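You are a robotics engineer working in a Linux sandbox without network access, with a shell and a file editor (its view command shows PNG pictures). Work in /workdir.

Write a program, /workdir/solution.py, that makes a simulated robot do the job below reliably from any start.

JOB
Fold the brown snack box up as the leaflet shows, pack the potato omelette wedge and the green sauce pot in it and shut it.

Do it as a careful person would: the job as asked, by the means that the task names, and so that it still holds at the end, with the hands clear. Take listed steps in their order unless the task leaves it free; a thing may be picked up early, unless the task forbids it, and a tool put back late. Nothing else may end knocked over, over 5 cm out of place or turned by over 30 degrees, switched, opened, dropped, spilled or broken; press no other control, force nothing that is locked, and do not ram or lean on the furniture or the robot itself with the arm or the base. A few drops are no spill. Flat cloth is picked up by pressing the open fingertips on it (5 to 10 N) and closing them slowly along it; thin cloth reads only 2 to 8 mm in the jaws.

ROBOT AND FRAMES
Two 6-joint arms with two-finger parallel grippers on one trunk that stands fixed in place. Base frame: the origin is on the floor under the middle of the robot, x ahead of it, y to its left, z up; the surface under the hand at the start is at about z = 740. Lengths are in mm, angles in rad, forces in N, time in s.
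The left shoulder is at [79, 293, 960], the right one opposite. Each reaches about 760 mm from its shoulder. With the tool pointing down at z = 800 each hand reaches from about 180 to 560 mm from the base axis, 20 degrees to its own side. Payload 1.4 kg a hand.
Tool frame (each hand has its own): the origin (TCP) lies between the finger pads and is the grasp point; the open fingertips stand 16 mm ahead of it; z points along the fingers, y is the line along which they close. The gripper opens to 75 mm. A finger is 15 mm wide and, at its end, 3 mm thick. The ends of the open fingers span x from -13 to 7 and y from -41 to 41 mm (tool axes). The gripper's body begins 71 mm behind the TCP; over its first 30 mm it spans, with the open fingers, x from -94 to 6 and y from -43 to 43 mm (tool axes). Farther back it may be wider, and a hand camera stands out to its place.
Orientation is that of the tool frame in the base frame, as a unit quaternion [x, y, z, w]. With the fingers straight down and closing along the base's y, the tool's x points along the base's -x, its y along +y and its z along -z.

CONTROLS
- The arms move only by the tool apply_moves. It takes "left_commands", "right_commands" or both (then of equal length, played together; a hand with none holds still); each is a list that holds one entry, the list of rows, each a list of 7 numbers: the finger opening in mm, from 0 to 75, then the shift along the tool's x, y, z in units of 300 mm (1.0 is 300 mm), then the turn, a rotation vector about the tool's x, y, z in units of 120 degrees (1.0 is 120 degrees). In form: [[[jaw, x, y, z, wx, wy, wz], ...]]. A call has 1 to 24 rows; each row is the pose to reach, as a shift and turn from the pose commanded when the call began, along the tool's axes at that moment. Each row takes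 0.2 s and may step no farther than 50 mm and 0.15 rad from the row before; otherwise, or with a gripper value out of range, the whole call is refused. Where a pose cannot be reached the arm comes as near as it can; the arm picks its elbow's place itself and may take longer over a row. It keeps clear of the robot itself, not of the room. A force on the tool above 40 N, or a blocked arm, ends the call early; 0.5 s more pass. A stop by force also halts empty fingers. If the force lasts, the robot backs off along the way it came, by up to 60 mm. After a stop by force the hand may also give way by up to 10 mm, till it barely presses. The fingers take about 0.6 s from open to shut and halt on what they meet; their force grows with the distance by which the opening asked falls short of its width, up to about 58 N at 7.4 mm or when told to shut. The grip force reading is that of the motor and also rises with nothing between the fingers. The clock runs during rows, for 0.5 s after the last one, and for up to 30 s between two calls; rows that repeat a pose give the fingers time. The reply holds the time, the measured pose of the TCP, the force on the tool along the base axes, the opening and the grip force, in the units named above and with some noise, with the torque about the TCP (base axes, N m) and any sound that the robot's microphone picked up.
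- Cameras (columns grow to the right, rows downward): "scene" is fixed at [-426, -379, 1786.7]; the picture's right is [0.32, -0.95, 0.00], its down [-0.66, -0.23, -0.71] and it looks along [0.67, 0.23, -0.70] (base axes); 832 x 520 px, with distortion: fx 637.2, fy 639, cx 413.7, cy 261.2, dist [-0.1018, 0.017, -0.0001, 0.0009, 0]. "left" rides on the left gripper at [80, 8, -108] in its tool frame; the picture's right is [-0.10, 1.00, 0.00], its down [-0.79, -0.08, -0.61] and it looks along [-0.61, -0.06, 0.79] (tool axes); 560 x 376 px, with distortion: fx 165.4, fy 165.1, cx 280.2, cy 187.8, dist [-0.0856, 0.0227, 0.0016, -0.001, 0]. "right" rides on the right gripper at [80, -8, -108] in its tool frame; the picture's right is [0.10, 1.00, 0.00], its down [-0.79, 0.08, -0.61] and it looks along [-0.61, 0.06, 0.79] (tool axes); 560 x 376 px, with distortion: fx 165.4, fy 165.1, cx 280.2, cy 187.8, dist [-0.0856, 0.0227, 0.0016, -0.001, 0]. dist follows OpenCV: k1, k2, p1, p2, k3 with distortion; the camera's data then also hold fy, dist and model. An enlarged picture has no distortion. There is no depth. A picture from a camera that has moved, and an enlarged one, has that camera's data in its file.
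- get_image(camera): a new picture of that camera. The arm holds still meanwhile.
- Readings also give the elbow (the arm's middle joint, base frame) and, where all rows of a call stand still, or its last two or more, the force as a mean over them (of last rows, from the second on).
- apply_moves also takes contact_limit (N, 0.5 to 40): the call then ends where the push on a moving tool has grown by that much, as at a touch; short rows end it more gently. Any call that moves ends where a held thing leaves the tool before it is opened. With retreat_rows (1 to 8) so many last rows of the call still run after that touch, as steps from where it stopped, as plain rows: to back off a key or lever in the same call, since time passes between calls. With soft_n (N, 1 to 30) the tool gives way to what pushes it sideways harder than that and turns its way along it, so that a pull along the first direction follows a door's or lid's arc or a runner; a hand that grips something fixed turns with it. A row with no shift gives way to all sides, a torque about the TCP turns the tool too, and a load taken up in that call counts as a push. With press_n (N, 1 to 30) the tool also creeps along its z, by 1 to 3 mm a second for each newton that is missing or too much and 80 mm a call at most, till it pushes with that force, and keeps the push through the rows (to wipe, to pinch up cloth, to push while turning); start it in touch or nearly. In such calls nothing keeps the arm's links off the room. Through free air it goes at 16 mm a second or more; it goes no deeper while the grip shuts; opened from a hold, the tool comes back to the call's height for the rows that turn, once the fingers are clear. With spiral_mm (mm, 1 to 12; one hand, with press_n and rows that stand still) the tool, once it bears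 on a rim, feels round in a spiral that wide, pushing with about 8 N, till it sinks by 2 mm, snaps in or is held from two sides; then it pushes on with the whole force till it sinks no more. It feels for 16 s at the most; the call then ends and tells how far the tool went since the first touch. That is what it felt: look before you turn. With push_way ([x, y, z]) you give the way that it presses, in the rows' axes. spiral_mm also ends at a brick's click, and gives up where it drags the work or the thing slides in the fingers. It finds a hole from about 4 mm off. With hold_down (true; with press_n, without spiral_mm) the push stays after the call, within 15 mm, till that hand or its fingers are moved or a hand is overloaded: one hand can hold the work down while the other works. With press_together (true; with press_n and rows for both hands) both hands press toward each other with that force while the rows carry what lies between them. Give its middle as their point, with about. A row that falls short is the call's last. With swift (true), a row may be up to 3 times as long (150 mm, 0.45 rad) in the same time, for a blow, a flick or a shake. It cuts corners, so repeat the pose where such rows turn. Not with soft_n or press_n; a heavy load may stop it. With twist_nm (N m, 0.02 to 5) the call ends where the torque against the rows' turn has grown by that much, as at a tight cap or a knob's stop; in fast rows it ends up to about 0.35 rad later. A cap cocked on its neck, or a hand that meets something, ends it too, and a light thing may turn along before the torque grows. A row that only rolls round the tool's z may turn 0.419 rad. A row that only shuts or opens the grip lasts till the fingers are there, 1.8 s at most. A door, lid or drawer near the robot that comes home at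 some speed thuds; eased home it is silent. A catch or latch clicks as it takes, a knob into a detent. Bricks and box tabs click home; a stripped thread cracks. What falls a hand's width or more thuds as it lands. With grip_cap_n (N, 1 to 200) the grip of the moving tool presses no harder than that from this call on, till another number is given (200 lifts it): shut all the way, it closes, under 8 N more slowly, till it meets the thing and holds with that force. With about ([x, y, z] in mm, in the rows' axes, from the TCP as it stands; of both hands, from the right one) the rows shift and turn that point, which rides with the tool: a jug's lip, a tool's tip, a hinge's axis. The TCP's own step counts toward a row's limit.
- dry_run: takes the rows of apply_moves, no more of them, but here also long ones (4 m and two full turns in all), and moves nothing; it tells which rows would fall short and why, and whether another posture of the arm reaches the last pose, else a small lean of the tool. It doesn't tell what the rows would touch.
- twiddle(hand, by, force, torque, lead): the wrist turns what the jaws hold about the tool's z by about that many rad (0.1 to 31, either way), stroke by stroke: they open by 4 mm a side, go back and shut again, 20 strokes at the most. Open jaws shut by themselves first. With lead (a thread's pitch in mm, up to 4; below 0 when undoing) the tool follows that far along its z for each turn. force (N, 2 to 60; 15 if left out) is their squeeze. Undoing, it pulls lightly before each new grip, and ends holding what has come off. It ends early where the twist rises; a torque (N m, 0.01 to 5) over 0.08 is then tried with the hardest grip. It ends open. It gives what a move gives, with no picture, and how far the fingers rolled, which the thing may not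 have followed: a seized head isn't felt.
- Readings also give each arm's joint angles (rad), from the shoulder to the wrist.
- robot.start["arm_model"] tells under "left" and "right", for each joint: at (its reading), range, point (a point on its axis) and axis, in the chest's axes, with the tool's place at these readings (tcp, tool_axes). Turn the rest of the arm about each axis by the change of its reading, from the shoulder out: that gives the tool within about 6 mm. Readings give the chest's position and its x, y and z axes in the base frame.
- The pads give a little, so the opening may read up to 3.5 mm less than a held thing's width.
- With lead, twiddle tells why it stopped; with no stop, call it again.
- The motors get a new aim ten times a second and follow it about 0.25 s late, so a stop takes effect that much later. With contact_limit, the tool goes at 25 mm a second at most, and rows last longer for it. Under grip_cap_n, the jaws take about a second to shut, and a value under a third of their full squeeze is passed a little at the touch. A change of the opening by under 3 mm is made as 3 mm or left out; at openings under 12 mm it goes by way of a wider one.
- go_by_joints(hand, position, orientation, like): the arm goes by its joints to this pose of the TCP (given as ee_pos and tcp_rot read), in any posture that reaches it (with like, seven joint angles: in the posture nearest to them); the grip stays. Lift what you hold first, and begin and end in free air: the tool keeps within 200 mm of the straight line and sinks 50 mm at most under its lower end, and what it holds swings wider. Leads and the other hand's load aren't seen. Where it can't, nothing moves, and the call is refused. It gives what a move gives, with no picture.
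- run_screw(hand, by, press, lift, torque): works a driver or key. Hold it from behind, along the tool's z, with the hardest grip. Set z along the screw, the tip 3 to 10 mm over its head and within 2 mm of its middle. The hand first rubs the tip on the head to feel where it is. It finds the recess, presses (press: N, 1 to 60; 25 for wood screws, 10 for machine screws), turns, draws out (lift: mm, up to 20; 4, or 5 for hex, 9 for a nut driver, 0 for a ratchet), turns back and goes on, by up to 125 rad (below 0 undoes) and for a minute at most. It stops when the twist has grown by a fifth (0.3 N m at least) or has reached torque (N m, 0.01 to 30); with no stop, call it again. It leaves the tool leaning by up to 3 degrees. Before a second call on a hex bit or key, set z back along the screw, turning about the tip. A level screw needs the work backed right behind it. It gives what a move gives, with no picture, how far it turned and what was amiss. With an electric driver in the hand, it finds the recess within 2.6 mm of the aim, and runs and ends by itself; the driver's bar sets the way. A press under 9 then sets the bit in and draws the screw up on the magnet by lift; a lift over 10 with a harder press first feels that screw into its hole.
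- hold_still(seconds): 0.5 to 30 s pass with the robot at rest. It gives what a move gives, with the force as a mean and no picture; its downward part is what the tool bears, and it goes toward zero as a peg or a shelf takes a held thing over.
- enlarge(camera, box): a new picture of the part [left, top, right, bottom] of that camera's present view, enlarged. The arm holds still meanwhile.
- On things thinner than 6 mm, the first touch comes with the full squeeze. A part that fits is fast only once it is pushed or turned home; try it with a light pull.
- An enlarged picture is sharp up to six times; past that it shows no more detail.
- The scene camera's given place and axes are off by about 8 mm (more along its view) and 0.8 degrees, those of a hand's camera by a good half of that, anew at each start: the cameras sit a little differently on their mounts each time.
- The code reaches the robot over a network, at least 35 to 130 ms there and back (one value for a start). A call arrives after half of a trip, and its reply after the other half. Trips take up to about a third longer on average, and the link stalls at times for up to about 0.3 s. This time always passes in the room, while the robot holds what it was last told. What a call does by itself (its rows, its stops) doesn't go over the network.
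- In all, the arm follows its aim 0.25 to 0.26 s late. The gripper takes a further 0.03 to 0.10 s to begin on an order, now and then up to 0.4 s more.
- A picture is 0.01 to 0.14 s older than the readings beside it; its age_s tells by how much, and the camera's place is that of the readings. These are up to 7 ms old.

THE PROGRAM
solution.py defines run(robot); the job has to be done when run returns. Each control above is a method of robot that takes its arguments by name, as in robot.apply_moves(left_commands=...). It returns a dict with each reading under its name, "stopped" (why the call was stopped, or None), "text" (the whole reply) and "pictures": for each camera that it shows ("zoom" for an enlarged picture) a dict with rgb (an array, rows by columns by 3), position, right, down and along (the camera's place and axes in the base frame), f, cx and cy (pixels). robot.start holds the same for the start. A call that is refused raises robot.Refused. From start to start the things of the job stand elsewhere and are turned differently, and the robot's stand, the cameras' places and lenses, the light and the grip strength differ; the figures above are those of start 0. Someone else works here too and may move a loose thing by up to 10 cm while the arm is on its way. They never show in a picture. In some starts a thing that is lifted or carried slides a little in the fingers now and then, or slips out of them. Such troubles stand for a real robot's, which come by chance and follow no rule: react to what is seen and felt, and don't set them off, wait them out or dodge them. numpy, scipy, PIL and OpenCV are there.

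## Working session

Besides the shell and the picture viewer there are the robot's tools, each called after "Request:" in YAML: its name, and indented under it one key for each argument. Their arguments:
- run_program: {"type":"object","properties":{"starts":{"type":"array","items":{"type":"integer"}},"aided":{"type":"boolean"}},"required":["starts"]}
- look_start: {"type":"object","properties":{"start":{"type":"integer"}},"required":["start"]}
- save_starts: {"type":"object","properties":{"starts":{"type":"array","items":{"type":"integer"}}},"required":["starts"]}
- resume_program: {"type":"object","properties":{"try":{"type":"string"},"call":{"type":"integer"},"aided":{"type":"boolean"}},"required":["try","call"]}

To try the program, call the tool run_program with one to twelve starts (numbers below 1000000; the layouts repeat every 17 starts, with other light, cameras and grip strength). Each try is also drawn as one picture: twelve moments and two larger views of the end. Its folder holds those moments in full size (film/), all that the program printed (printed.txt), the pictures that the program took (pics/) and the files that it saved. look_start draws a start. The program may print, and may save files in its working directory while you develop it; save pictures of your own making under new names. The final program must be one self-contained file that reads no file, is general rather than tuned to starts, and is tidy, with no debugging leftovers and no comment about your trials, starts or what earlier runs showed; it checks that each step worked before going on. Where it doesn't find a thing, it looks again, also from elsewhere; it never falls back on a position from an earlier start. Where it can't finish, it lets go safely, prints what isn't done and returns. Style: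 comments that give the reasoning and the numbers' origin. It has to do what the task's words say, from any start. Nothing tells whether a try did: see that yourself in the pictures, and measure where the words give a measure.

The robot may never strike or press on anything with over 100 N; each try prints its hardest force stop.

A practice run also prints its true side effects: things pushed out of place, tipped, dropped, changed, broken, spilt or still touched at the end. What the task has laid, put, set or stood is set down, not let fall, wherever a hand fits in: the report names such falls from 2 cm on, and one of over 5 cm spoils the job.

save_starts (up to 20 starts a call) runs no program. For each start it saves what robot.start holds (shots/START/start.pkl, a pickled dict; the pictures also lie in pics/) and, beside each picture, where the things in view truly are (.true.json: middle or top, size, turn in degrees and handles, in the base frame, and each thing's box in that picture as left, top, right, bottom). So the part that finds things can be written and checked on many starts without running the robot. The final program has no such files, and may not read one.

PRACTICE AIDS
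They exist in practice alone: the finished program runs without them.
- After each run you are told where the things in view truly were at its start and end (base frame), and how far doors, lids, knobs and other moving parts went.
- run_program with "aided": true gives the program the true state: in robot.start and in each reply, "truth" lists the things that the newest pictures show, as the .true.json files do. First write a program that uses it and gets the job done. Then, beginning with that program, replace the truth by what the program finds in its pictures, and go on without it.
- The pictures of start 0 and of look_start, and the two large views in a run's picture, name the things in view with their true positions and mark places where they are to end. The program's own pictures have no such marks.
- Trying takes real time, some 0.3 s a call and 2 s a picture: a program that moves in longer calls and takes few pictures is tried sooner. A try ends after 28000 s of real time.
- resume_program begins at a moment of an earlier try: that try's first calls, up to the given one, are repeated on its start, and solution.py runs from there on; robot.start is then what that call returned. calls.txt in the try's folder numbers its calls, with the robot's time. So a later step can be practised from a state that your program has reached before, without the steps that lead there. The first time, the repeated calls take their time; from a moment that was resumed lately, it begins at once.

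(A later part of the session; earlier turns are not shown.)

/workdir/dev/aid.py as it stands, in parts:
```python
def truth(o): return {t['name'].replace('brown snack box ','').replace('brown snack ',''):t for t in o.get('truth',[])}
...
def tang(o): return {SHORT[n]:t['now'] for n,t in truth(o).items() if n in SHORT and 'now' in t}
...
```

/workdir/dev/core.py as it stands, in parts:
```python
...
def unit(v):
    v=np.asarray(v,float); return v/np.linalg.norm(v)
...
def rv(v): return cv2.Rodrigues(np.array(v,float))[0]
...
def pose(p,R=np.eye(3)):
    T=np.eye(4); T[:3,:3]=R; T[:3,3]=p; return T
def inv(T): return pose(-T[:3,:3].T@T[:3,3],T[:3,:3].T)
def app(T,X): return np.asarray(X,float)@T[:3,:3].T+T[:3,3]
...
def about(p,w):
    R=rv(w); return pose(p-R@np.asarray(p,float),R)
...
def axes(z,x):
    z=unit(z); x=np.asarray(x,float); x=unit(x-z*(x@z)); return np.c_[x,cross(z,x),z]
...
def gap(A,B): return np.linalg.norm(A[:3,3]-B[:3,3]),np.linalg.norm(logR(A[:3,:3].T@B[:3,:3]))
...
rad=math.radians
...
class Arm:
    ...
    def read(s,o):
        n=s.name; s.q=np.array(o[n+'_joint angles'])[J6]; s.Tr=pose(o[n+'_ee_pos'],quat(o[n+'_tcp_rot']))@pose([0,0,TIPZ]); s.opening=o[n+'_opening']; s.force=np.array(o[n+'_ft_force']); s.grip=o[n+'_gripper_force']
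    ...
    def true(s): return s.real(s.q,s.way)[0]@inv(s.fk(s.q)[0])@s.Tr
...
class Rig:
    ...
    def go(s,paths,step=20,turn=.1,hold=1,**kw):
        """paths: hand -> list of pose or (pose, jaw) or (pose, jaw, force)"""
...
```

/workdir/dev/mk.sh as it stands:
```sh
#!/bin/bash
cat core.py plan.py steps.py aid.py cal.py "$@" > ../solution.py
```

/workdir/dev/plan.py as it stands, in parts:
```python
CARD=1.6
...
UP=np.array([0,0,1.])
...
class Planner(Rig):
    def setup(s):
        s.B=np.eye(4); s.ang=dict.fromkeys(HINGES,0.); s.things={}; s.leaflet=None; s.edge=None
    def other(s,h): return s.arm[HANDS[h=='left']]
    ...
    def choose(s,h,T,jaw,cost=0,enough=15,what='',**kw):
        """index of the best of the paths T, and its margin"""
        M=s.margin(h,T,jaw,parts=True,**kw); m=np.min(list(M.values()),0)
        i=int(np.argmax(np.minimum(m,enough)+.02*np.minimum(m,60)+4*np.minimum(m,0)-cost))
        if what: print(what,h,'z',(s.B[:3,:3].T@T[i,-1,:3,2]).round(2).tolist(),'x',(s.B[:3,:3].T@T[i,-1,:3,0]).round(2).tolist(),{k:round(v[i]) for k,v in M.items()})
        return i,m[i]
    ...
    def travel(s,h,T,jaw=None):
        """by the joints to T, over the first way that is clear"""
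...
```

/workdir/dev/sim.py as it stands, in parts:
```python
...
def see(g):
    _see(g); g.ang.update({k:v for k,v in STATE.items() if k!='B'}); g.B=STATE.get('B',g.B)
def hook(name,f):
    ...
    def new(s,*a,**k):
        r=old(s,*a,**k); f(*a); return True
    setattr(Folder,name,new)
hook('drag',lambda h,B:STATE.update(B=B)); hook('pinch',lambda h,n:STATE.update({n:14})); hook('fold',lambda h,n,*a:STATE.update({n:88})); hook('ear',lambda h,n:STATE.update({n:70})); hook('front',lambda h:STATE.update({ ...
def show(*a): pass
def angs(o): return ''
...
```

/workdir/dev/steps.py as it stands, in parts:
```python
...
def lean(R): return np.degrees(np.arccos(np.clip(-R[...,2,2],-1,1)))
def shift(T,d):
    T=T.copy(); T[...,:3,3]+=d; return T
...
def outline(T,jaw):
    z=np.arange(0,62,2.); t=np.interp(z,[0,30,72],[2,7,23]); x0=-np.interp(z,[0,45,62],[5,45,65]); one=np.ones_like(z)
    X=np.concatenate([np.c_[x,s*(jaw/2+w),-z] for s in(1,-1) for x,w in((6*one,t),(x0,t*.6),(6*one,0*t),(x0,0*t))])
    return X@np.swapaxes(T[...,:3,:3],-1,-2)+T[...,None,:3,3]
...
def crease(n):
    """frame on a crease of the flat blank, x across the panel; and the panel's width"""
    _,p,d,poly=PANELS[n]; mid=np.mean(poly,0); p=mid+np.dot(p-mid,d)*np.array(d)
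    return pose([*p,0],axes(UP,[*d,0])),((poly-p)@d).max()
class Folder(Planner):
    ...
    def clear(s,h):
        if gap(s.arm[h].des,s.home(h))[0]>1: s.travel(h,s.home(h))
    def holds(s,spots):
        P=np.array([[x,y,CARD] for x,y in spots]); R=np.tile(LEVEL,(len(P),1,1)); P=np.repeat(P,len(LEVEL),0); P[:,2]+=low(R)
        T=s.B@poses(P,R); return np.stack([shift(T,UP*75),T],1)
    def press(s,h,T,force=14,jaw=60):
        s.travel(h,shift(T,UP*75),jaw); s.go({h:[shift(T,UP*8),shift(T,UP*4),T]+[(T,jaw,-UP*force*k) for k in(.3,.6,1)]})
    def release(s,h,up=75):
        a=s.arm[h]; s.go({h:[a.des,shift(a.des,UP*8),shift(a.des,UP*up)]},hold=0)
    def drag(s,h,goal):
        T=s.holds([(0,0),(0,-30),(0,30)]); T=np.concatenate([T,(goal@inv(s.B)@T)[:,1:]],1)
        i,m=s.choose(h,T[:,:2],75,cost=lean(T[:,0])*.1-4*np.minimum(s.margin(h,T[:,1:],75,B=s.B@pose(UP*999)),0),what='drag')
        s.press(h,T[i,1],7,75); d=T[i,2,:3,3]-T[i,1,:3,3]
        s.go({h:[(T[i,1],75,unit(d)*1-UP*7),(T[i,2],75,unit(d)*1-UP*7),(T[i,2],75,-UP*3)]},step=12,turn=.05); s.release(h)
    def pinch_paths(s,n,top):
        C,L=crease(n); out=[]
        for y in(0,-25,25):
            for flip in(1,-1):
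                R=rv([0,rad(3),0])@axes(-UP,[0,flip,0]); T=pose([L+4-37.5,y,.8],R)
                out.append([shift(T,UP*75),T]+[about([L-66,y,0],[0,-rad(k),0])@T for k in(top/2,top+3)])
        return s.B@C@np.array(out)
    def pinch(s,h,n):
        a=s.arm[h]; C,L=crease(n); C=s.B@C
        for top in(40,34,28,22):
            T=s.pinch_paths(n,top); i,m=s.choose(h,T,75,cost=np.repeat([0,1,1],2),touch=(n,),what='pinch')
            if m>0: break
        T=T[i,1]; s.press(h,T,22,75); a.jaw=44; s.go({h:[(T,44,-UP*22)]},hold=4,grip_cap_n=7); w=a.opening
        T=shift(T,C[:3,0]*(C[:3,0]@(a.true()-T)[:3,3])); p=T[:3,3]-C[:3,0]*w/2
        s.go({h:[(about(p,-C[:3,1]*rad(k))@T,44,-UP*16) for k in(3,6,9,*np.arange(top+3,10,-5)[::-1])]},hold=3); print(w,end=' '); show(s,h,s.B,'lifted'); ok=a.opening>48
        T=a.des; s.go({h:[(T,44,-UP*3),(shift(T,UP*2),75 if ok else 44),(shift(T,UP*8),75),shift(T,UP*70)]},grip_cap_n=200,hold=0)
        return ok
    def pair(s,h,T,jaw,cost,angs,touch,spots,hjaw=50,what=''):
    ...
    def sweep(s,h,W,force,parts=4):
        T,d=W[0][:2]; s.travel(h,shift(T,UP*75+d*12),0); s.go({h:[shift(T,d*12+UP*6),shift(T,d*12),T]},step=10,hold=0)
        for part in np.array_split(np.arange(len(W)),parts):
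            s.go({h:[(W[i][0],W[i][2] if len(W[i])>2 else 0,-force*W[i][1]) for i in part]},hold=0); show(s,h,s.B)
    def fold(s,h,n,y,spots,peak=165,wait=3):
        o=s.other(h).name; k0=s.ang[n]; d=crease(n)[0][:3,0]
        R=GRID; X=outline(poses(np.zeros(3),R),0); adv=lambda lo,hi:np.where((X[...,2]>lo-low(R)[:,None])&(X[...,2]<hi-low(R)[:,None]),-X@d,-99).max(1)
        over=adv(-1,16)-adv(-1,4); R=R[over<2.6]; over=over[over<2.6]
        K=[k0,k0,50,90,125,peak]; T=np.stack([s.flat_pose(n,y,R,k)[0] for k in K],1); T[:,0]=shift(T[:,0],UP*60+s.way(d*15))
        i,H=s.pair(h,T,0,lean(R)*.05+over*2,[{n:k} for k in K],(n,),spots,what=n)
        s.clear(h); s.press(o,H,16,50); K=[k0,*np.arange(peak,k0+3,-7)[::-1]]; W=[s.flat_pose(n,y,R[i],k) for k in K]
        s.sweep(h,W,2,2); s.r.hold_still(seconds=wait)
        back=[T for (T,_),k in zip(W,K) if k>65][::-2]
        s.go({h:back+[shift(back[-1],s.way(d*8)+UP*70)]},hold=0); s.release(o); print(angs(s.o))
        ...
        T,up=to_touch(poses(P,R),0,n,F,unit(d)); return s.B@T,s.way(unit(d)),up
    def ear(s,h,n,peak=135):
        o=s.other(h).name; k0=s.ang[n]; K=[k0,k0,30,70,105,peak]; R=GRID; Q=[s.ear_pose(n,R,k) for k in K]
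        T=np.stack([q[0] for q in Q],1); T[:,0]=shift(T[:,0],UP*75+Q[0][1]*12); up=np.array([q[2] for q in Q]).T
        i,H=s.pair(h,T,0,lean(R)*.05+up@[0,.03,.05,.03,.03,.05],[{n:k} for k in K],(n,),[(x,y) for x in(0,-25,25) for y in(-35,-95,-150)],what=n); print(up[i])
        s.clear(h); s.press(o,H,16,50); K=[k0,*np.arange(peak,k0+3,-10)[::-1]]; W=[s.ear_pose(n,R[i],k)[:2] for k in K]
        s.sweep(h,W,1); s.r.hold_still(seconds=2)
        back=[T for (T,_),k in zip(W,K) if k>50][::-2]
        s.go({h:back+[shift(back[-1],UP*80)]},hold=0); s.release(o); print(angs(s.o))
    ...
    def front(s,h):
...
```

```bash
cd /workdir/dev; python - <<'E'
s=open('steps.py').read()
s=s.replace("""        s.press(h,T[i,1],7,75); d=T[i,2,:3,3]-T[i,1,:3,3]
        s.go({h:[(T[i,1],75,unit(d)*1-UP*7),(T[i,2],75,unit(d)*1-UP*7),(T[i,2],75,-UP*3)]},step=12,turn=.05); s.release(h)""",
"""        s.press(h,T[i,1],14,75); F=unit(T[i,2,:3,3]-T[i,1,:3,3])*5-UP*14
        s.go({h:[(T[i,1],75,F),(T[i,2],75,F),(T[i,2],75,F),(T[i,2],75,-UP*10)]},step=12,turn=.05); show(s,h,goal); s.release(h)""")
s=s.replace("def pinch_paths(s,n,top):","def pinch_paths(s,n,top,tilt):").replace("R=rv([0,rad(3),0])@axes(-UP,[0,flip,0]); T=pose([L+4","R=rv([0,rad(tilt),0])@axes(-UP,[0,flip,0]); T=pose([L+4")
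s=s.replace("def pinch(s,h,n):","def pinch(s,h,n,tilt=3):").replace("s.pinch_paths(n,top);","s.pinch_paths(n,top,tilt);").replace("touch=(n,),what='pinch')\n            if m>0: break","touch=(n,))\n            if m>-4: break")
s=s.replace("""        T=a.des; s.go({h:[(T,44,-UP*3),(shift(T,UP*2),75 if ok else 44),(shift(T,UP*8),75),shift(T,UP*70)]},grip_cap_n=200,hold=0)
        return ok""","""        T=a.des; a.jaw=min(a.opening+7,75); s.go({h:[(T,None,-UP*8),(T,None,-UP*3),T,shift(T,UP*6),shift(T,UP*70)]},grip_cap_n=200,hold=0)
        return ok,w""")
s=s.replace("peak=165,wait=3","peak=170,wait=10").replace("s.sweep(h,W,2,2)","s.sweep(h,W,lambda t:1+4*t,2)").replace("s.sweep(h,W,1)","s.sweep(h,W,lambda t:1,2)").replace("-force*W[i][1])","-force(i/len(W))*W[i][1])").replace("peak=135","peak=122")
open('steps.py','w').write(s)
s=open('sim.py').read()
s=s.replace("return True","return True,60").replace("lambda h,n:STATE.update({n:14})","lambda h,n,*a:STATE.update({n:14})")
open('sim.py','w').write(s)
E
cat > e14.py <<'E'
def run(robot):
    g=setup(robot); g.clear('left')
    g.drag('right',pose([388,-70,740],rv([0,0,rad(-25)]))); see(g); print(angs(g.o))
    for n in('wall+','wall-','inner'):
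        h='right' if n!='inner' else 'left'; g.clear(g.other(h).name)
        for tilt in(3,4.3,5.5,2):
            ok,w=g.pinch(h,n,tilt); see(g); print(angs(g.o))
            if ok: break
    for n,y in(('wall+',-15),('wall-',15)):
        g.fold('right',n,y,[(x,y) for x in(0,-25,25) for y in(95,-100,-150)]); see(g)
    for n in('ear+','ear-'):
        g.clear('right'); g.ear('left',n); see(g)
    g.front('left')
E
./mk.sh e14.py; python sim.py 16 | tail -1
```

```text
calls 78 cpu 10
```

Request:
run_program:
  starts: [16]
  aided: true

```text
start 16: the program crashed; ended at 136 s after 43 calls; force stops 0; side effects: snack box front is still touched; picture: runs/023_start16/film.png
truly, at the start (base frame, mm): brown snack box middle [454.0, -51.0, 741.0], turned 165.0 degrees; potato omelette wedge middle [543.0, 170.0, 752.0], turned -49.0 degrees; brown snack box inside top [454.0, -53.0, 742.0], turned 165.0 degrees; green sauce pot middle [644.0, 100.0, 752.0], turned -161.0 degrees; brown snack box lid flap middle [383.0, -310.0, 741.0], turned to 0.0 degrees (shut 90.0, open 0.0); leaflet middle [599.0, -357.0, 873.0], turned -139.0 degrees; brown snack box lid middle [406.0, -228.0, 741.0], turned to -0.0 degrees (shut 90.0, open 0.0); brown snack box back wall middle [429.0, -141.0, 741.0], turned to -0.0 degrees (shut 90.0, open 0.0)
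truly, at the end (base frame, mm): brown snack box middle [392.0, -59.0, 741.0], turned 160.0 degrees; potato omelette wedge middle [543.0, 170.0, 752.0], turned -49.0 degrees; brown snack box inside top [392.0, -60.0, 742.0], turned 160.0 degrees; green sauce pot middle [644.0, 100.0, 752.0], turned -161.0 degrees; brown snack box wall top middle [434.0, 60.0, 741.0], turned to 0.7 degrees (shut 90.0, open 0.0); brown snack box inner wall middle [446.0, 91.0, 741.0], turned to -0.3 degrees (shut 90.0, open 0.0); brown snack box front wall middle [423.0, 28.0, 741.0], turned to -0.0 degrees (shut 90.0, open 0.0); brown snack box right ear middle [317.0, 62.0, 745.0], turned to 0.0 degrees (shut 90.0, open 0.0); brown snack box left ear middle [526.0, -13.0, 749.0], turned to 0.0 degrees (shut 90.0, open 0.0); brown snack box right side wall middle [287.0, -22.0, 745.0], turned to 7.6 degrees (shut 90.0, open 0.0); brown snack box left side wall middle [497.0, -97.0, 749.0], turned to 14.9 degrees (shut 90.0, open 0.0); brown snack box back wall middle [361.0, -147.0, 741.0], turned to 0.0 degrees (shut 90.0, open 0.0); brown snack box lid flap middle [302.0, -312.0, 741.0], turned to 0.0 degrees (shut 90.0, open 0.0); brown snack box lid middle [331.0, -231.0, 741.0], turned to -0.0 degrees (shut 90.0, open 0.0); leaflet middle [599.0, -357.0, 873.0], turned -139.0 degrees
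truly, parts that move: brown snack box lid flap turns from 90 (shut) to 0 (open) degrees: 0 at the start, 0 to 0 on the way, 0 at the end; brown snack box lid turns from 90 (shut) to 0 (open) degrees: -0 at the start, -0.1 to -0 on the way, -0 at the end; brown snack box back wall turns from 90 (shut) to 0 (open) degrees: -0 at the start, -0 to -0 on the way, 0 at the end; brown snack box right ear turns from 90 (shut) to 0 (open) degrees: -0 at the start, -0 to -0 on the way, 0 at the end; brown snack box inner wall turns from 90 (shut) to 0 (open) degrees: -0 at the start, -0.3 to -0 on the way, -0.3 at the end; brown snack box wall top turns from 90 (shut) to 0 (open) degrees: -0 at the start, -0 to 0.7 on the way, 0.7 at the end; brown snack box front wall turns from 90 (shut) to 0 (open) degrees: -0 at the start, -0 to -0 on the way, -0 at the end; brown snack box right side wall turns from 90 (shut) to 0 (open) degrees: -0 at the start, -0 to 7.6 on the way, 7.6 at the end
drag right z [0.0, 0.0, -1.0] x [-0.71, 0.71, 0.0] {'reach': 55, 'table': 24, 'room': 99, 'trunk': 99, 'pot': 99, 'wedge': 99, 'rival': 99}
 r p [ 0. -3. -2.] err [ 0. -3. -4.] jaw 75 G 0 |  box 403 -68 741 160 t0
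 box 403 -68 741 160 t0
64.8 lifted r p [ 95. -26.  11.] err [ -7.  -1. -12.] jaw 44 G 0 | wall+=3 box 401 -67 741 160 t0
wall+=3 box 401 -67 741 160 t0
57.7 lifted r p [105. -25.  15.] err [-3.  0. -5.] jaw 57 G 4 | wall+=40 box 402 -67 741 160 t0
wall+=15 box 401 -67 741 160 t0
60.5 lifted r p [-104.   -1.   11.] err [  4.  -1. -11.] jaw 45 G 0 | wall+=15 box 397 -65 741 160 t0
wall+=15 box 402 -65 741 159 t0
51.1 lifted r p [-111.   -2.   10.] err [ 2. -2. -8.] jaw 44 G 0 | wall+=15 box 398 -62 741 160 t0
wall+=15 box 398 -62 741 160 t0
47.2 lifted r p [-115.   -1.   10.] err [ 2. -1. -7.] jaw 42 G 0 | wall+=15 box 393 -60 741 160 t0
wall+=15 box 394 -61 741 160 t0
61.2 lifted r p [-101.   -2.   11.] err [  6.  -2. -11.] jaw 44 G 0 | wall+=15 wall-=7 box 391 -59 741 161 t0
wall+=15 wall-=8 box 392 -59 741 160 t0
72.4 lifted l p [-26. 139.  12.] err [ -1.  -9. -14.] jaw 46 G 0 | top=1 wall+=15 wall-=8 box 392 -59 741 160 t0
Traceback (most recent call last):
  File "solution.py", line 417, in run
    ok,w=g.pinch(h,n,tilt); see(g); print(angs(g.o))
         ~~~~~~~^^^^^^^^^^
  File "solution.py", line 313, in pinch
    T=a.des; a.jaw=min(a.opening+7,75); s.go({h:[(T,None,-UP*8),(T,None,-UP*3),T,shift(T,UP*6),shift(T,UP*70)]},grip_cap_n=200,hold=0)
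                                        ~~~~^^^^^^^^^^^^^^^^^^^^^^^^^^^^^^^^^^^^^^^^^^^^^^^^^^^^^^^^^^^^^^^^^^^^^^^^^^^^^^^^^^^^^^^^^^
  File "solution.py", line 91, in go
    if e>4: raise RuntimeError(f'UNREACH {h} {w[0][:3,3]} {round(e)} {q.round(2).tolist()}')
            ^^^^^^^^^^^^^^^^^^^^^^^^^^^^^^^^^^^^^^^^^^^^^^^^^^^^^^^^^^^^^^^^^^^^^^^^^^^^^^^^
RuntimeError: UNREACH left [418.8  88.  835.5] 11 [0.75, 1.16, 0.72, 1.54, 2.2, 0.53]
```

```bash
cd /workdir; head -c 1800 runs/023_start16/printed.txt
```

```text
drag right z [0.0, 0.0, -1.0] x [-0.71, 0.71, 0.0] {'reach': 55, 'table': 24, 'room': 99, 'trunk': 99, 'pot': 99, 'wedge': 99, 'rival': 99}
 r p [ 0. -3. -2.] err [ 0. -3. -4.] jaw 75 G 0 |  box 403 -68 741 160 t0
 box 403 -68 741 160 t0
64.8 lifted r p [ 95. -26.  11.] err [ -7.  -1. -12.] jaw 44 G 0 | wall+=3 box 401 -67 741 160 t0
wall+=3 box 401 -67 741 160 t0
57.7 lifted r p [105. -25.  15.] err [-3.  0. -5.] jaw 57 G 4 | wall+=40 box 402 -67 741 160 t0
wall+=15 box 401 -67 741 160 t0
60.5 lifted r p [-104.   -1.   11.] err [  4.  -1. -11.] jaw 45 G 0 | wall+=15 box 397 -65 741 160 t0
wall+=15 box 402 -65 741 159 t0
51.1 lifted r p [-111.   -2.   10.] err [ 2. -2. -8.] jaw 44 G 0 | wall+=15 box 398 -62 741 160 t0
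wall+=15 box 398 -62 741 160 t0
47.2 lifted r p [-115.   -1.   10.] err [ 2. -1. -7.] jaw 42 G 0 | wall+=15 box 393 -60 741 160 t0
wall+=15 box 394 -61 741 160 t0
61.2 lifted r p [-101.   -2.   11.] err [  6.  -2. -11.] jaw 44 G 0 | wall+=15 wall-=7 box 391 -59 741 161 t0
wall+=15 wall-=8 box 392 -59 741 160 t0
72.4 lifted l p [-26. 139.  12.] err [ -1.  -9. -14.] jaw 46 G 0 | top=1 wall+=15 wall-=8 box 392 -59 741 160 t0
Traceback (most recent call last):
  File "solution.py", line 417, in run
    ok,w=g.pinch(h,n,tilt); see(g); print(angs(g.o))
         ~~~~~~~^^^^^^^^^^
  File "solution.py", line 313, in pinch
    T=a.des; a.jaw=min(a.opening+7,75); s.go({h:[(T,None,-UP*8),(T,None,-UP*3),T,shift(T,UP*6),shift(T,UP*70)]},grip_cap_n=200,hold=0)
                                        ~~~~^^^^^^^^^^^^^^^^^^^^^^^^^^^^^^^^^^^^^^^^^^^^^^^^^^^^^^^
```

```bash
cd /workdir/dev; cat > e15.py <<'E'
def run(robot):
    g=setup(robot); g.clear('left'); h='right'; a=g.arm[h]
    g.drag('right',pose([365,-110,740],rv([0,0,rad(-25)]))); see(g); g.clear(h)
    H=g.holds([(-20,100)]); i,m=g.choose('left',H,50,cost=lean(H[:,0])*.1); g.press('left',H[i,1],25,50); see(g)
    n='wall+'; C,L=crease(n); C=g.B@C; d=C[:3,0]
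    for name,x,ln,jaw in(('xface',-1,0,0),('xface',-1,-6,0),('side',0,0,0),('side',0,10,0),('side',0,25,0),('pad',0,-7,40),('pad',0,-14,40),('corner',-.7,0,0),('corner',-.7,-8,0)):
        R=C[:3,:3]@rv([0,rad(ln),0])@axes(-UP,[x,-math.sqrt(1-x*x),0]); line=[]
        X=outline(pose([0,0,0],R),jaw); X=X[X[:,2]<X[:,2].min()+2.5]; off=np.array([*(d[:2]*(X@d).min()),X[:,2].min()])
        T=pose(app(C,[L,-15,0])-off,R); g.travel(h,shift(T,UP*40+d*8),jaw)
        for S,down in((4,3),(8,3),(8,7)):
            g.go({h:[shift(T,d*8+UP*8),shift(T,d*6+UP*2),(shift(T,d*5),jaw,-UP*down),(shift(T,d*2),jaw,-UP*down-d*down*.5)]+[(T,jaw,-UP*down-d*(down*.7+S*k)) for k in(.3,.6,1)]},hold=1); e=app(inv(C),a.true()[:3,3])-app(inv(C),T[:3,3])
            g.go({h:[(T,jaw,-UP*down*.4-d*S),(T,jaw,-d*S)]+[(shift(T,UP*z),jaw,-d*S) for z in(2,4,6,8)]},hold=1); e2=app(inv(C),a.true()[:3,3])-app(inv(C),T[:3,3])
            w=tang(g.o).get(n,-1); line.append(f"S{S}d{down} x{e[0]:.0f}>{e2[0]:.0f} z{e[2]:.0f}>{e2[2]:.0f} w{w:.1f}")
            g.go({h:[(shift(T,UP*8),jaw),shift(T,UP*14+d*10)]},hold=1); w=tang(g.o).get(n,0)
            if w>.4:
                P=shift(T,-d*15+UP*CARD); g.go({h:[shift(P,UP*20),(P,jaw,-UP*6),shift(P,UP*14)]}); line[-1]+=f" r{w:.1f}/{tang(g.o).get(n,0):.1f}"
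        print(name,ln,' | '.join(line),truth(g.o)['box']['centre']); g.release(h,40)
    g.release('left')
E
./mk.sh e15.py; python sim.py 16 | tail -1
```

```text
TIGHT travel right {'table': 15}Traceback (most recent call last):
  File "/workdir/dev/sim.py", line 34, in <module>
    t=time.time(); r=Fake(int(sys.argv[1])); run(r); print('calls',r.n,'cpu',round(time.time()-t))
                                             ~~~^^^
  File "<string>", line 419, in run
  File "<string>", line 257, in travel
  File "<string>", line 91, in go
RuntimeError: UNREACH right [ 496.8 -188.   780.8] 96 [0.21, 1.3, 0.53, 1.44, 1.29, -0.91]
```

Request:
run_program:
  starts: [16]
  aided: true

```text
start 16: the program crashed; ended at 109 s after 51 calls; force stops 0; side effects: snack box front is still touched; picture: runs/024_start16/film.png
truly, at the start (base frame, mm): brown snack box middle [454.0, -51.0, 741.0], turned 165.0 degrees; potato omelette wedge middle [543.0, 170.0, 752.0], turned -49.0 degrees; brown snack box inside top [454.0, -53.0, 742.0], turned 165.0 degrees; green sauce pot middle [644.0, 100.0, 752.0], turned -161.0 degrees; brown snack box lid flap middle [383.0, -310.0, 741.0], turned to 0.0 degrees (shut 90.0, open 0.0); leaflet middle [599.0, -357.0, 873.0], turned -139.0 degrees; brown snack box lid middle [406.0, -228.0, 741.0], turned to -0.0 degrees (shut 90.0, open 0.0); brown snack box back wall middle [429.0, -141.0, 741.0], turned to -0.0 degrees (shut 90.0, open 0.0)
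truly, at the end (base frame, mm): brown snack box middle [376.0, -94.0, 741.0], turned 155.0 degrees; potato omelette wedge middle [543.0, 170.0, 752.0], turned -49.0 degrees; brown snack box inside top [375.0, -95.0, 742.0], turned 155.0 degrees; green sauce pot middle [644.0, 100.0, 752.0], turned -161.0 degrees; brown snack box front wall middle [416.0, -10.0, 741.0], turned to -0.0 degrees (shut 90.0, open 0.0); brown snack box wall top middle [430.0, 20.0, 741.0], turned to 0.3 degrees (shut 90.0, open 0.0); brown snack box inner wall middle [444.0, 50.0, 741.0], turned to 0.0 degrees (shut 90.0, open 0.0); brown snack box left side wall middle [477.0, -142.0, 741.0], turned to 0.0 degrees (shut 90.0, open 0.0); brown snack box right ear middle [313.0, 34.0, 741.0], turned to 0.2 degrees (shut 90.0, open 0.0); brown snack box left ear middle [515.0, -62.0, 741.0], turned to 0.2 degrees (shut 90.0, open 0.0); brown snack box right side wall middle [275.0, -46.0, 741.0], turned to 0.1 degrees (shut 90.0, open 0.0); brown snack box back wall middle [336.0, -178.0, 741.0], turned to -0.0 degrees (shut 90.0, open 0.0); leaflet middle [599.0, -357.0, 873.0], turned -139.0 degrees; brown snack box lid middle [297.0, -259.0, 741.0], turned to 0.0 degrees (shut 90.0, open 0.0); brown snack box lid flap middle [261.0, -336.0, 741.0], turned to 0.0 degrees (shut 90.0, open 0.0)
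truly, parts that move: brown snack box lid flap turns from 90 (shut) to 0 (open) degrees: 0 at the start, 0 to 0 on the way, 0 at the end; brown snack box lid turns from 90 (shut) to 0 (open) degrees: -0 at the start, -0 to 0.1 on the way, 0 at the end; brown snack box back wall turns from 90 (shut) to 0 (open) degrees: -0 at the start, -0.3 to -0 on the way, -0 at the end; brown snack box right ear turns from 90 (shut) to 0 (open) degrees: -0 at the start, -0 to 0.2 on the way, 0.2 at the end; brown snack box inner wall turns from 90 (shut) to 0 (open) degrees: -0 at the start, -0 to -0 on the way, 0 at the end; brown snack box wall top turns from 90 (shut) to 0 (open) degrees: -0 at the start, -0 to 0.3 on the way, 0.3 at the end; brown snack box front wall turns from 90 (shut) to 0 (open) degrees: -0 at the start, -0 to 0.1 on the way, -0 at the end; brown snack box right side wall turns from 90 (shut) to 0 (open) degrees: -0 at the start, -0 to 0.1 on the way, 0.1 at the end
drag right z [0.0, 0.0, -1.0] x [-0.5, 0.87, 0.0] {'reach': 34, 'table': 24, 'room': 99, 'trunk': 99, 'pot': 99, 'wedge': 99, 'rival': 99}
 r p [-1. -5. -2.] err [-1. -5. -3.] jaw 75 G 0 |  box 387 -100 741 159 t0
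xface 0 S4d3 x-3>-29 z-3>10 w1.3 r1.3/-0.0 | S8d3 x-6>-55 z-3>14 w1.2 r1.2/0.0 | S8d7 x-14>-13 z-4>6 w8.8 [379.0, -96.0, 741.0]
xface -6 S4d3 x-12>-11 z-3>2 w4.1 r0.6/0.0 | S8d3 x-16>-57 z-3>8 w1.1 r1.1/0.0 | S8d7 x-17>-16 z-4>4 w6.6 [376.0, -94.0, 741.0]
side 0 S4d3 x-15>-25 z-3>7 w0.3 | S8d3 x-17>-16 z-3>3 w5.5 r0.5/-0.0 | S8d7 x-18>-55 z-5>8 w0.9 r0.9/0.0 [376.0, -94.0, 741.0]
TIGHT travel right {'table': 32, 'room': 69, 'trunk': 99, 'pot': 99, 'wedge': 99, 'rival': 14}
Traceback (most recent call last):
  File "solution.py", line 419, in run
    T=pose(app(C,[L,-15,0])-off,R); g.travel(h,shift(T,UP*40+d*8),jaw)
                                    ~~~~~~~~^^^^^^^^^^^^^^^^^^^^^^^^^^
  File "solution.py", line 257, in travel
    return s.go({h:[(W,jaw) for W in best[1]]},step=60,turn=.2,hold=0)
           ~~~~^^^^^^^^^^^^^^^^^^^^^^^^^^^^^^^^^^^^^^^^^^^^^^^^^^^^^^^
  File "solution.py", line 91, in go
    if e>4: raise RuntimeError(f'UNREACH {h} {w[0][:3,3]} {round(e)} {q.round(2).tolist()}')
            ^^^^^^^^^^^^^^^^^^^^^^^^^^^^^^^^^^^^^^^^^^^^^^^^^^^^^^^^^^^^^^^^^^^^^^^^^^^^^^^^
RuntimeError: UNREACH right [ 523.7 -168.7  780.3] 45 [0.3, 1.35, 0.38, 1.53, 1.44, -0.85]
```

```bash
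cd /workdir/dev; cat > e13.py <<'E'
def run(robot):
    g=setup(robot); g.clear('left'); h='right'; a=g.arm[h]; goal=pose([365,-165,740],rv([0,0,rad(-35 if g.B[1,3]<-200 else -15)])); n='wall+'; C0,L=crease(n)
    for name,pre,tilt,F,cap,slow in(('A',0,3,22,7,0),('B',1,1.8,22,8,1),('C',1,1.8,22,12,1),('D',1,1.8,14,6,1),('E',0,2.3,22,8,1),('G',1,2.8,22,8,1),('H',1,1.8,22,8,0)):
        line=[]; first=True
        if gap(g.B,goal)[0]>30: g.release(h); g.drag('right',goal)
        for rep in range(6):
            see(g); C=g.B@C0; at=lambda t,x=L+3.5-37.5:C@pose([x,0,.8],rv([0,rad(t),0])@axes(-UP,[0,-1,0])); T=at(tilt)
            if first: g.travel(h,shift(T,UP*50),75); first=False
            if pre:
                P=at(2.5); g.go({h:[shift(P,UP*8),(shift(P,UP*4),75),(P,75),(P,75,-UP*4),(P,75,-UP*8),(P,75,-UP*8),(at(2.5,L+3.5-36),72,-UP*8),(at(2.5,L+3.5-34.5),69,-UP*8),(at(2.5,L+3.5-34.5),69,-UP*8)]+[(at(tilt,L+3.5-34.5),69,-UP*(8+(F-8)*k)) for k in(.3,.6,1)]}); T=at(tilt,L+3.5-34.5)
            else: g.go({h:[shift(T,UP*8),(shift(T,UP*4),75),(T,75),(T,75,-UP*F*.3),(T,75,-UP*F*.6),(T,75,-UP*F)]})
            a.jaw=44; g.go({h:[(T,44,-UP*F)]},hold=4,grip_cap_n=cap); w=a.opening
            T=shift(T,C[:3,0]*(C[:3,0]@(a.true()-T)[:3,3])); p=T[:3,3]-C[:3,0]*w/2
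            K=[(k,F) for k in(0,1,2,3,4,5.5,7,9,12,16,20,24)] if slow else [(k,16) for k in(3,6,9,13,18,24)]
            g.go({h:[(about(p,-C[:3,1]*rad(k))@T,44,-UP*min(f,F)) for k,f in K]},hold=2)
            k=tang(g.o).get(n,-1); s=f"{w:.0f}>{a.opening:.0f}{'OK' if k>15 else '--'}"
            T=a.des; a.jaw=min(a.opening+7,75); g.go({h:[(T,None,-UP*8),(T,None,-UP*3),T,shift(T,UP*6),shift(T,UP*30)]},grip_cap_n=200,hold=0)
            r=tang(g.o).get(n,0); s+=f' r{r:.0f}'
            if r>.3:
                see(g); T=g.B@pose([97,0,CARD],axes(-UP,[0,-1,0])); g.go({h:[(shift(T,UP*24),75),shift(T,UP*5),(T,75,-UP*6),(T,75,-UP*10),(T,75,-UP*10),T,shift(T,UP*14)]}); s+=f"/{tang(g.o).get(n,0):.1f}"
            line.append(s)
        print(name,' | '.join(line))
E
sed -i "s/what='drag')/)/; s/; show(s,h,goal); s.release(h)/; s.release(h)/" steps.py; ./mk.sh e13.py; python sim.py 8 | tail -1
```

```text
Traceback (most recent call last):
  File "/workdir/dev/sim.py", line 34, in <module>
    t=time.time(); r=Fake(int(sys.argv[1])); run(r); print('calls',r.n,'cpu',round(time.time()-t))
                                             ~~~^^^
  File "<string>", line 415, in run
  File "<string>", line 292, in release
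  File "<string>", line 91, in go
RuntimeError: UNREACH right [ 308.2 -114.5 1007.2] 8 [0.55, 0.31, 1.28, 1.54, 1.56, 0.54]
```

Request:
run_program:
  starts: [16,8]
  aided: true

```text
start 16: the program crashed; ended at 3 s after 2 calls; force stops 0; side effects: none; picture: runs/025_start16/film.png
truly, at the start (base frame, mm): brown snack box middle [454.0, -51.0, 741.0], turned 165.0 degrees; potato omelette wedge middle [543.0, 170.0, 752.0], turned -49.0 degrees; brown snack box inside top [454.0, -53.0, 742.0], turned 165.0 degrees; green sauce pot middle [644.0, 100.0, 752.0], turned -161.0 degrees; brown snack box lid flap middle [383.0, -310.0, 741.0], turned to 0.0 degrees (shut 90.0, open 0.0); leaflet middle [599.0, -357.0, 873.0], turned -139.0 degrees; brown snack box lid middle [406.0, -228.0, 741.0], turned to -0.0 degrees (shut 90.0, open 0.0); brown snack box back wall middle [429.0, -141.0, 741.0], turned to -0.0 degrees (shut 90.0, open 0.0)
truly, at the end (base frame, mm): brown snack box middle [454.0, -51.0, 741.0], turned 165.0 degrees; potato omelette wedge middle [543.0, 170.0, 752.0], turned -49.0 degrees; brown snack box inside top [454.0, -53.0, 742.0], turned 165.0 degrees; green sauce pot middle [644.0, 100.0, 752.0], turned -161.0 degrees; brown snack box lid flap middle [383.0, -310.0, 741.0], turned to 0.0 degrees (shut 90.0, open 0.0); leaflet middle [599.0, -357.0, 873.0], turned -139.0 degrees; brown snack box lid middle [406.0, -228.0, 741.0], turned to -0.0 degrees (shut 90.0, open 0.0); brown snack box right ear middle [370.0, 64.0, 741.0], turned to -0.0 degrees (shut 90.0, open 0.0); brown snack box inner wall middle [496.0, 102.0, 741.0], turned to -0.0 degrees (shut 90.0, open 0.0); brown snack box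 wall top middle [488.0, 71.0, 741.0], turned to -0.0 degrees (shut 90.0, open 0.0); brown snack box back wall middle [429.0, -141.0, 741.0], turned to -0.0 degrees (shut 90.0, open 0.0); brown snack box front wall middle [479.0, 38.0, 741.0], turned to -0.0 degrees (shut 90.0, open 0.0); brown snack box right side wall middle [346.0, -22.0, 741.0], turned to -0.0 degrees (shut 90.0, open 0.0)
truly, parts that move: brown snack box lid flap turns from 90 (shut) to 0 (open) degrees: 0 at the start, 0 to 0 on the way, 0 at the end; brown snack box lid turns from 90 (shut) to 0 (open) degrees: -0 at the start, -0 to -0 on the way, -0 at the end; brown snack box back wall turns from 90 (shut) to 0 (open) degrees: -0 at the start, -0 to -0 on the way, -0 at the end; brown snack box right ear turns from 90 (shut) to 0 (open) degrees: -0 at the start, -0 to -0 on the way, -0 at the end; brown snack box inner wall turns from 90 (shut) to 0 (open) degrees: -0 at the start, -0 to -0 on the way, -0 at the end; brown snack box wall top turns from 90 (shut) to 0 (open) degrees: -0 at the start, -0 to -0 on the way, -0 at the end; brown snack box front wall turns from 90 (shut) to 0 (open) degrees: -0 at the start, -0 to -0 on the way, -0 at the end; brown snack box right side wall turns from 90 (shut) to 0 (open) degrees: -0 at the start, -0 to -0 on the way, -0 at the end
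Traceback (most recent call last):
  File "solution.py", line 415, in run
    if gap(g.B,goal)[0]>30: g.release(h); g.drag('right',goal)
                            ~~~~~~~~~^^^
  File "solution.py", line 292, in release
    a=s.arm[h]; s.go({h:[a.des,shift(a.des,UP*8),shift(a.des,UP*up)]},hold=0)
                ~~~~^^^^^^^^^^^^^^^^^^^^^^^^^^^^^^^^^^^^^^^^^^^^^^^^^^^^^^^^^
  File "solution.py", line 91, in go
    if e>4: raise RuntimeError(f'UNREACH {h} {w[0][:3,3]} {round(e)} {q.round(2).tolist()}')
            ^^^^^^^^^^^^^^^^^^^^^^^^^^^^^^^^^^^^^^^^^^^^^^^^^^^^^^^^^^^^^^^^^^^^^^^^^^^^^^^^
RuntimeError: UNREACH right [ 347.9 -499.7 1007.1] 27 [-0.55, 0.49, 1.02, 1.54, 1.58, -0.54]

start 8: the program crashed; ended at 3 s after 2 calls; force stops 0; side effects: none; picture: runs/025_start8/film.png
truly, at the start (base frame, mm): brown snack box middle [432.0, -111.0, 741.0], turned 177.0 degrees; potato omelette wedge middle [556.0, 153.0, 752.0], turned -171.0 degrees; brown snack box inside top [432.0, -112.0, 742.0], turned 177.0 degrees; green sauce pot middle [393.0, 127.0, 752.0], turned 123.0 degrees; brown snack box right side wall middle [320.0, -105.0, 741.0], turned to -0.0 degrees (shut 90.0, open 0.0); brown snack box right ear middle [325.0, -16.0, 741.0], turned to -0.0 degrees (shut 90.0, open 0.0); brown snack box back wall middle [427.0, -204.0, 741.0], turned to -0.0 degrees (shut 90.0, open 0.0); raw quail middle [420.0, 678.0, 771.0], turned -87.0 degrees; brown snack box front wall middle [437.0, -18.0, 741.0], turned to -0.0 degrees (shut 90.0, open 0.0); brown snack box wall top middle [438.0, 16.0, 741.0], turned to -0.0 degrees (shut 90.0, open 0.0); brown snack box inner wall middle [440.0, 49.0, 741.0], turned to -0.0 degrees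 (shut 90.0, open 0.0); brown snack box lid middle [422.0, -293.0, 741.0], turned to -0.0 degrees (shut 90.0, open 0.0); brown snack box left side wall middle [544.0, -116.0, 741.0], turned to -0.0 degrees (shut 90.0, open 0.0); wooden spit handle middle [530.0, 670.0, 753.0], turned -90.0 degrees; brown snack box left ear middle [548.0, -27.0, 741.0], turned to -0.0 degrees (shut 90.0, open 0.0); brown snack box lid flap middle [418.0, -378.0, 741.0], turned to 0.0 degrees (shut 90.0, open 0.0)
truly, at the end (base frame, mm): brown snack box middle [432.0, -111.0, 741.0], turned 177.0 degrees; potato omelette wedge middle [556.0, 153.0, 752.0], turned -171.0 degrees; brown snack box inside top [432.0, -112.0, 742.0], turned 177.0 degrees; green sauce pot middle [393.0, 127.0, 752.0], turned 123.0 degrees; brown snack box right side wall middle [320.0, -105.0, 741.0], turned to -0.0 degrees (shut 90.0, open 0.0); brown snack box right ear middle [325.0, -16.0, 741.0], turned to -0.0 degrees (shut 90.0, open 0.0); brown snack box back wall middle [427.0, -204.0, 741.0], turned to -0.0 degrees (shut 90.0, open 0.0); brown snack box front wall middle [437.0, -18.0, 741.0], turned to -0.0 degrees (shut 90.0, open 0.0); brown snack box wall top middle [438.0, 16.0, 741.0], turned to -0.0 degrees (shut 90.0, open 0.0); brown snack box inner wall middle [440.0, 49.0, 741.0], turned to -0.0 degrees (shut 90.0, open 0.0); brown snack box lid middle [422.0, -293.0, 741.0], turned to -0.0 degrees (shut 90.0, open 0.0); brown snack box left side wall middle [544.0, -116.0, 741.0], turned to -0.0 degrees (shut 90.0, open 0.0); brown snack box left ear middle [548.0, -27.0, 741.0], turned to -0.0 degrees (shut 90.0, open 0.0); brown snack box lid flap middle [418.0, -378.0, 741.0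], turned to 0.0 degrees (shut 90.0, open 0.0)
truly, parts that move: brown snack box right side wall turns from 90 (shut) to 0 (open) degrees: -0 at the start, -0 to -0 on the way, -0 at the end; brown snack box right ear turns from 90 (shut) to 0 (open) degrees: -0 at the start, -0 to -0 on the way, -0 at the end; brown snack box back wall turns from 90 (shut) to 0 (open) degrees: -0 at the start, -0 to -0 on the way, -0 at the end; brown snack box front wall turns from 90 (shut) to 0 (open) degrees: -0 at the start, -0 to -0 on the way, -0 at the end; brown snack box wall top turns from 90 (shut) to 0 (open) degrees: -0 at the start, -0 to -0 on the way, -0 at the end; brown snack box inner wall turns from 90 (shut) to 0 (open) degrees: -0 at the start, -0 to -0 on the way, -0 at the end; brown snack box lid turns from 90 (shut) to 0 (open) degrees: -0 at the start, -0 to -0 on the way, -0 at the end; brown snack box left side wall turns from 90 (shut) to 0 (open) degrees: -0 at the start, -0 to -0 on the way, -0 at the end
Traceback (most recent call last):
  File "solution.py", line 415, in run
    if gap(g.B,goal)[0]>30: g.release(h); g.drag('right',goal)
                            ~~~~~~~~~^^^
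  File "solution.py", line 292, in release
    a=s.arm[h]; s.go({h:[a.des,shift(a.des,UP*8),shift(a.des,UP*up)]},hold=0)
                ~~~~^^^^^^^^^^^^^^^^^^^^^^^^^^^^^^^^^^^^^^^^^^^^^^^^^^^^^^^^^
  File "solution.py", line 91, in go
    if e>4: raise RuntimeError(f'UNREACH {h} {w[0][:3,3]} {round(e)} {q.round(2).tolist()}')
            ^^^^^^^^^^^^^^^^^^^^^^^^^^^^^^^^^^^^^^^^^^^^^^^^^^^^^^^^^^^^^^^^^^^^^^^^^^^^^^^^
RuntimeError: UNREACH right [ 308.2 -114.5 1007.2] 8 [0.55, 0.31, 1.28, 1.54, 1.56, 0.54]
```

```bash
cd /workdir/dev; sed -i "s/if gap(g.B,goal)\[0\]>30: g.release(h); g.drag/if gap(g.B,goal)[0]>30: g.drag/" e13.py; ./mk.sh e13.py; python sim.py 8 | tail -1;  python sim.py 16 | tail -1
```

```text
calls 181 cpu 2
calls 181 cpu 2
```

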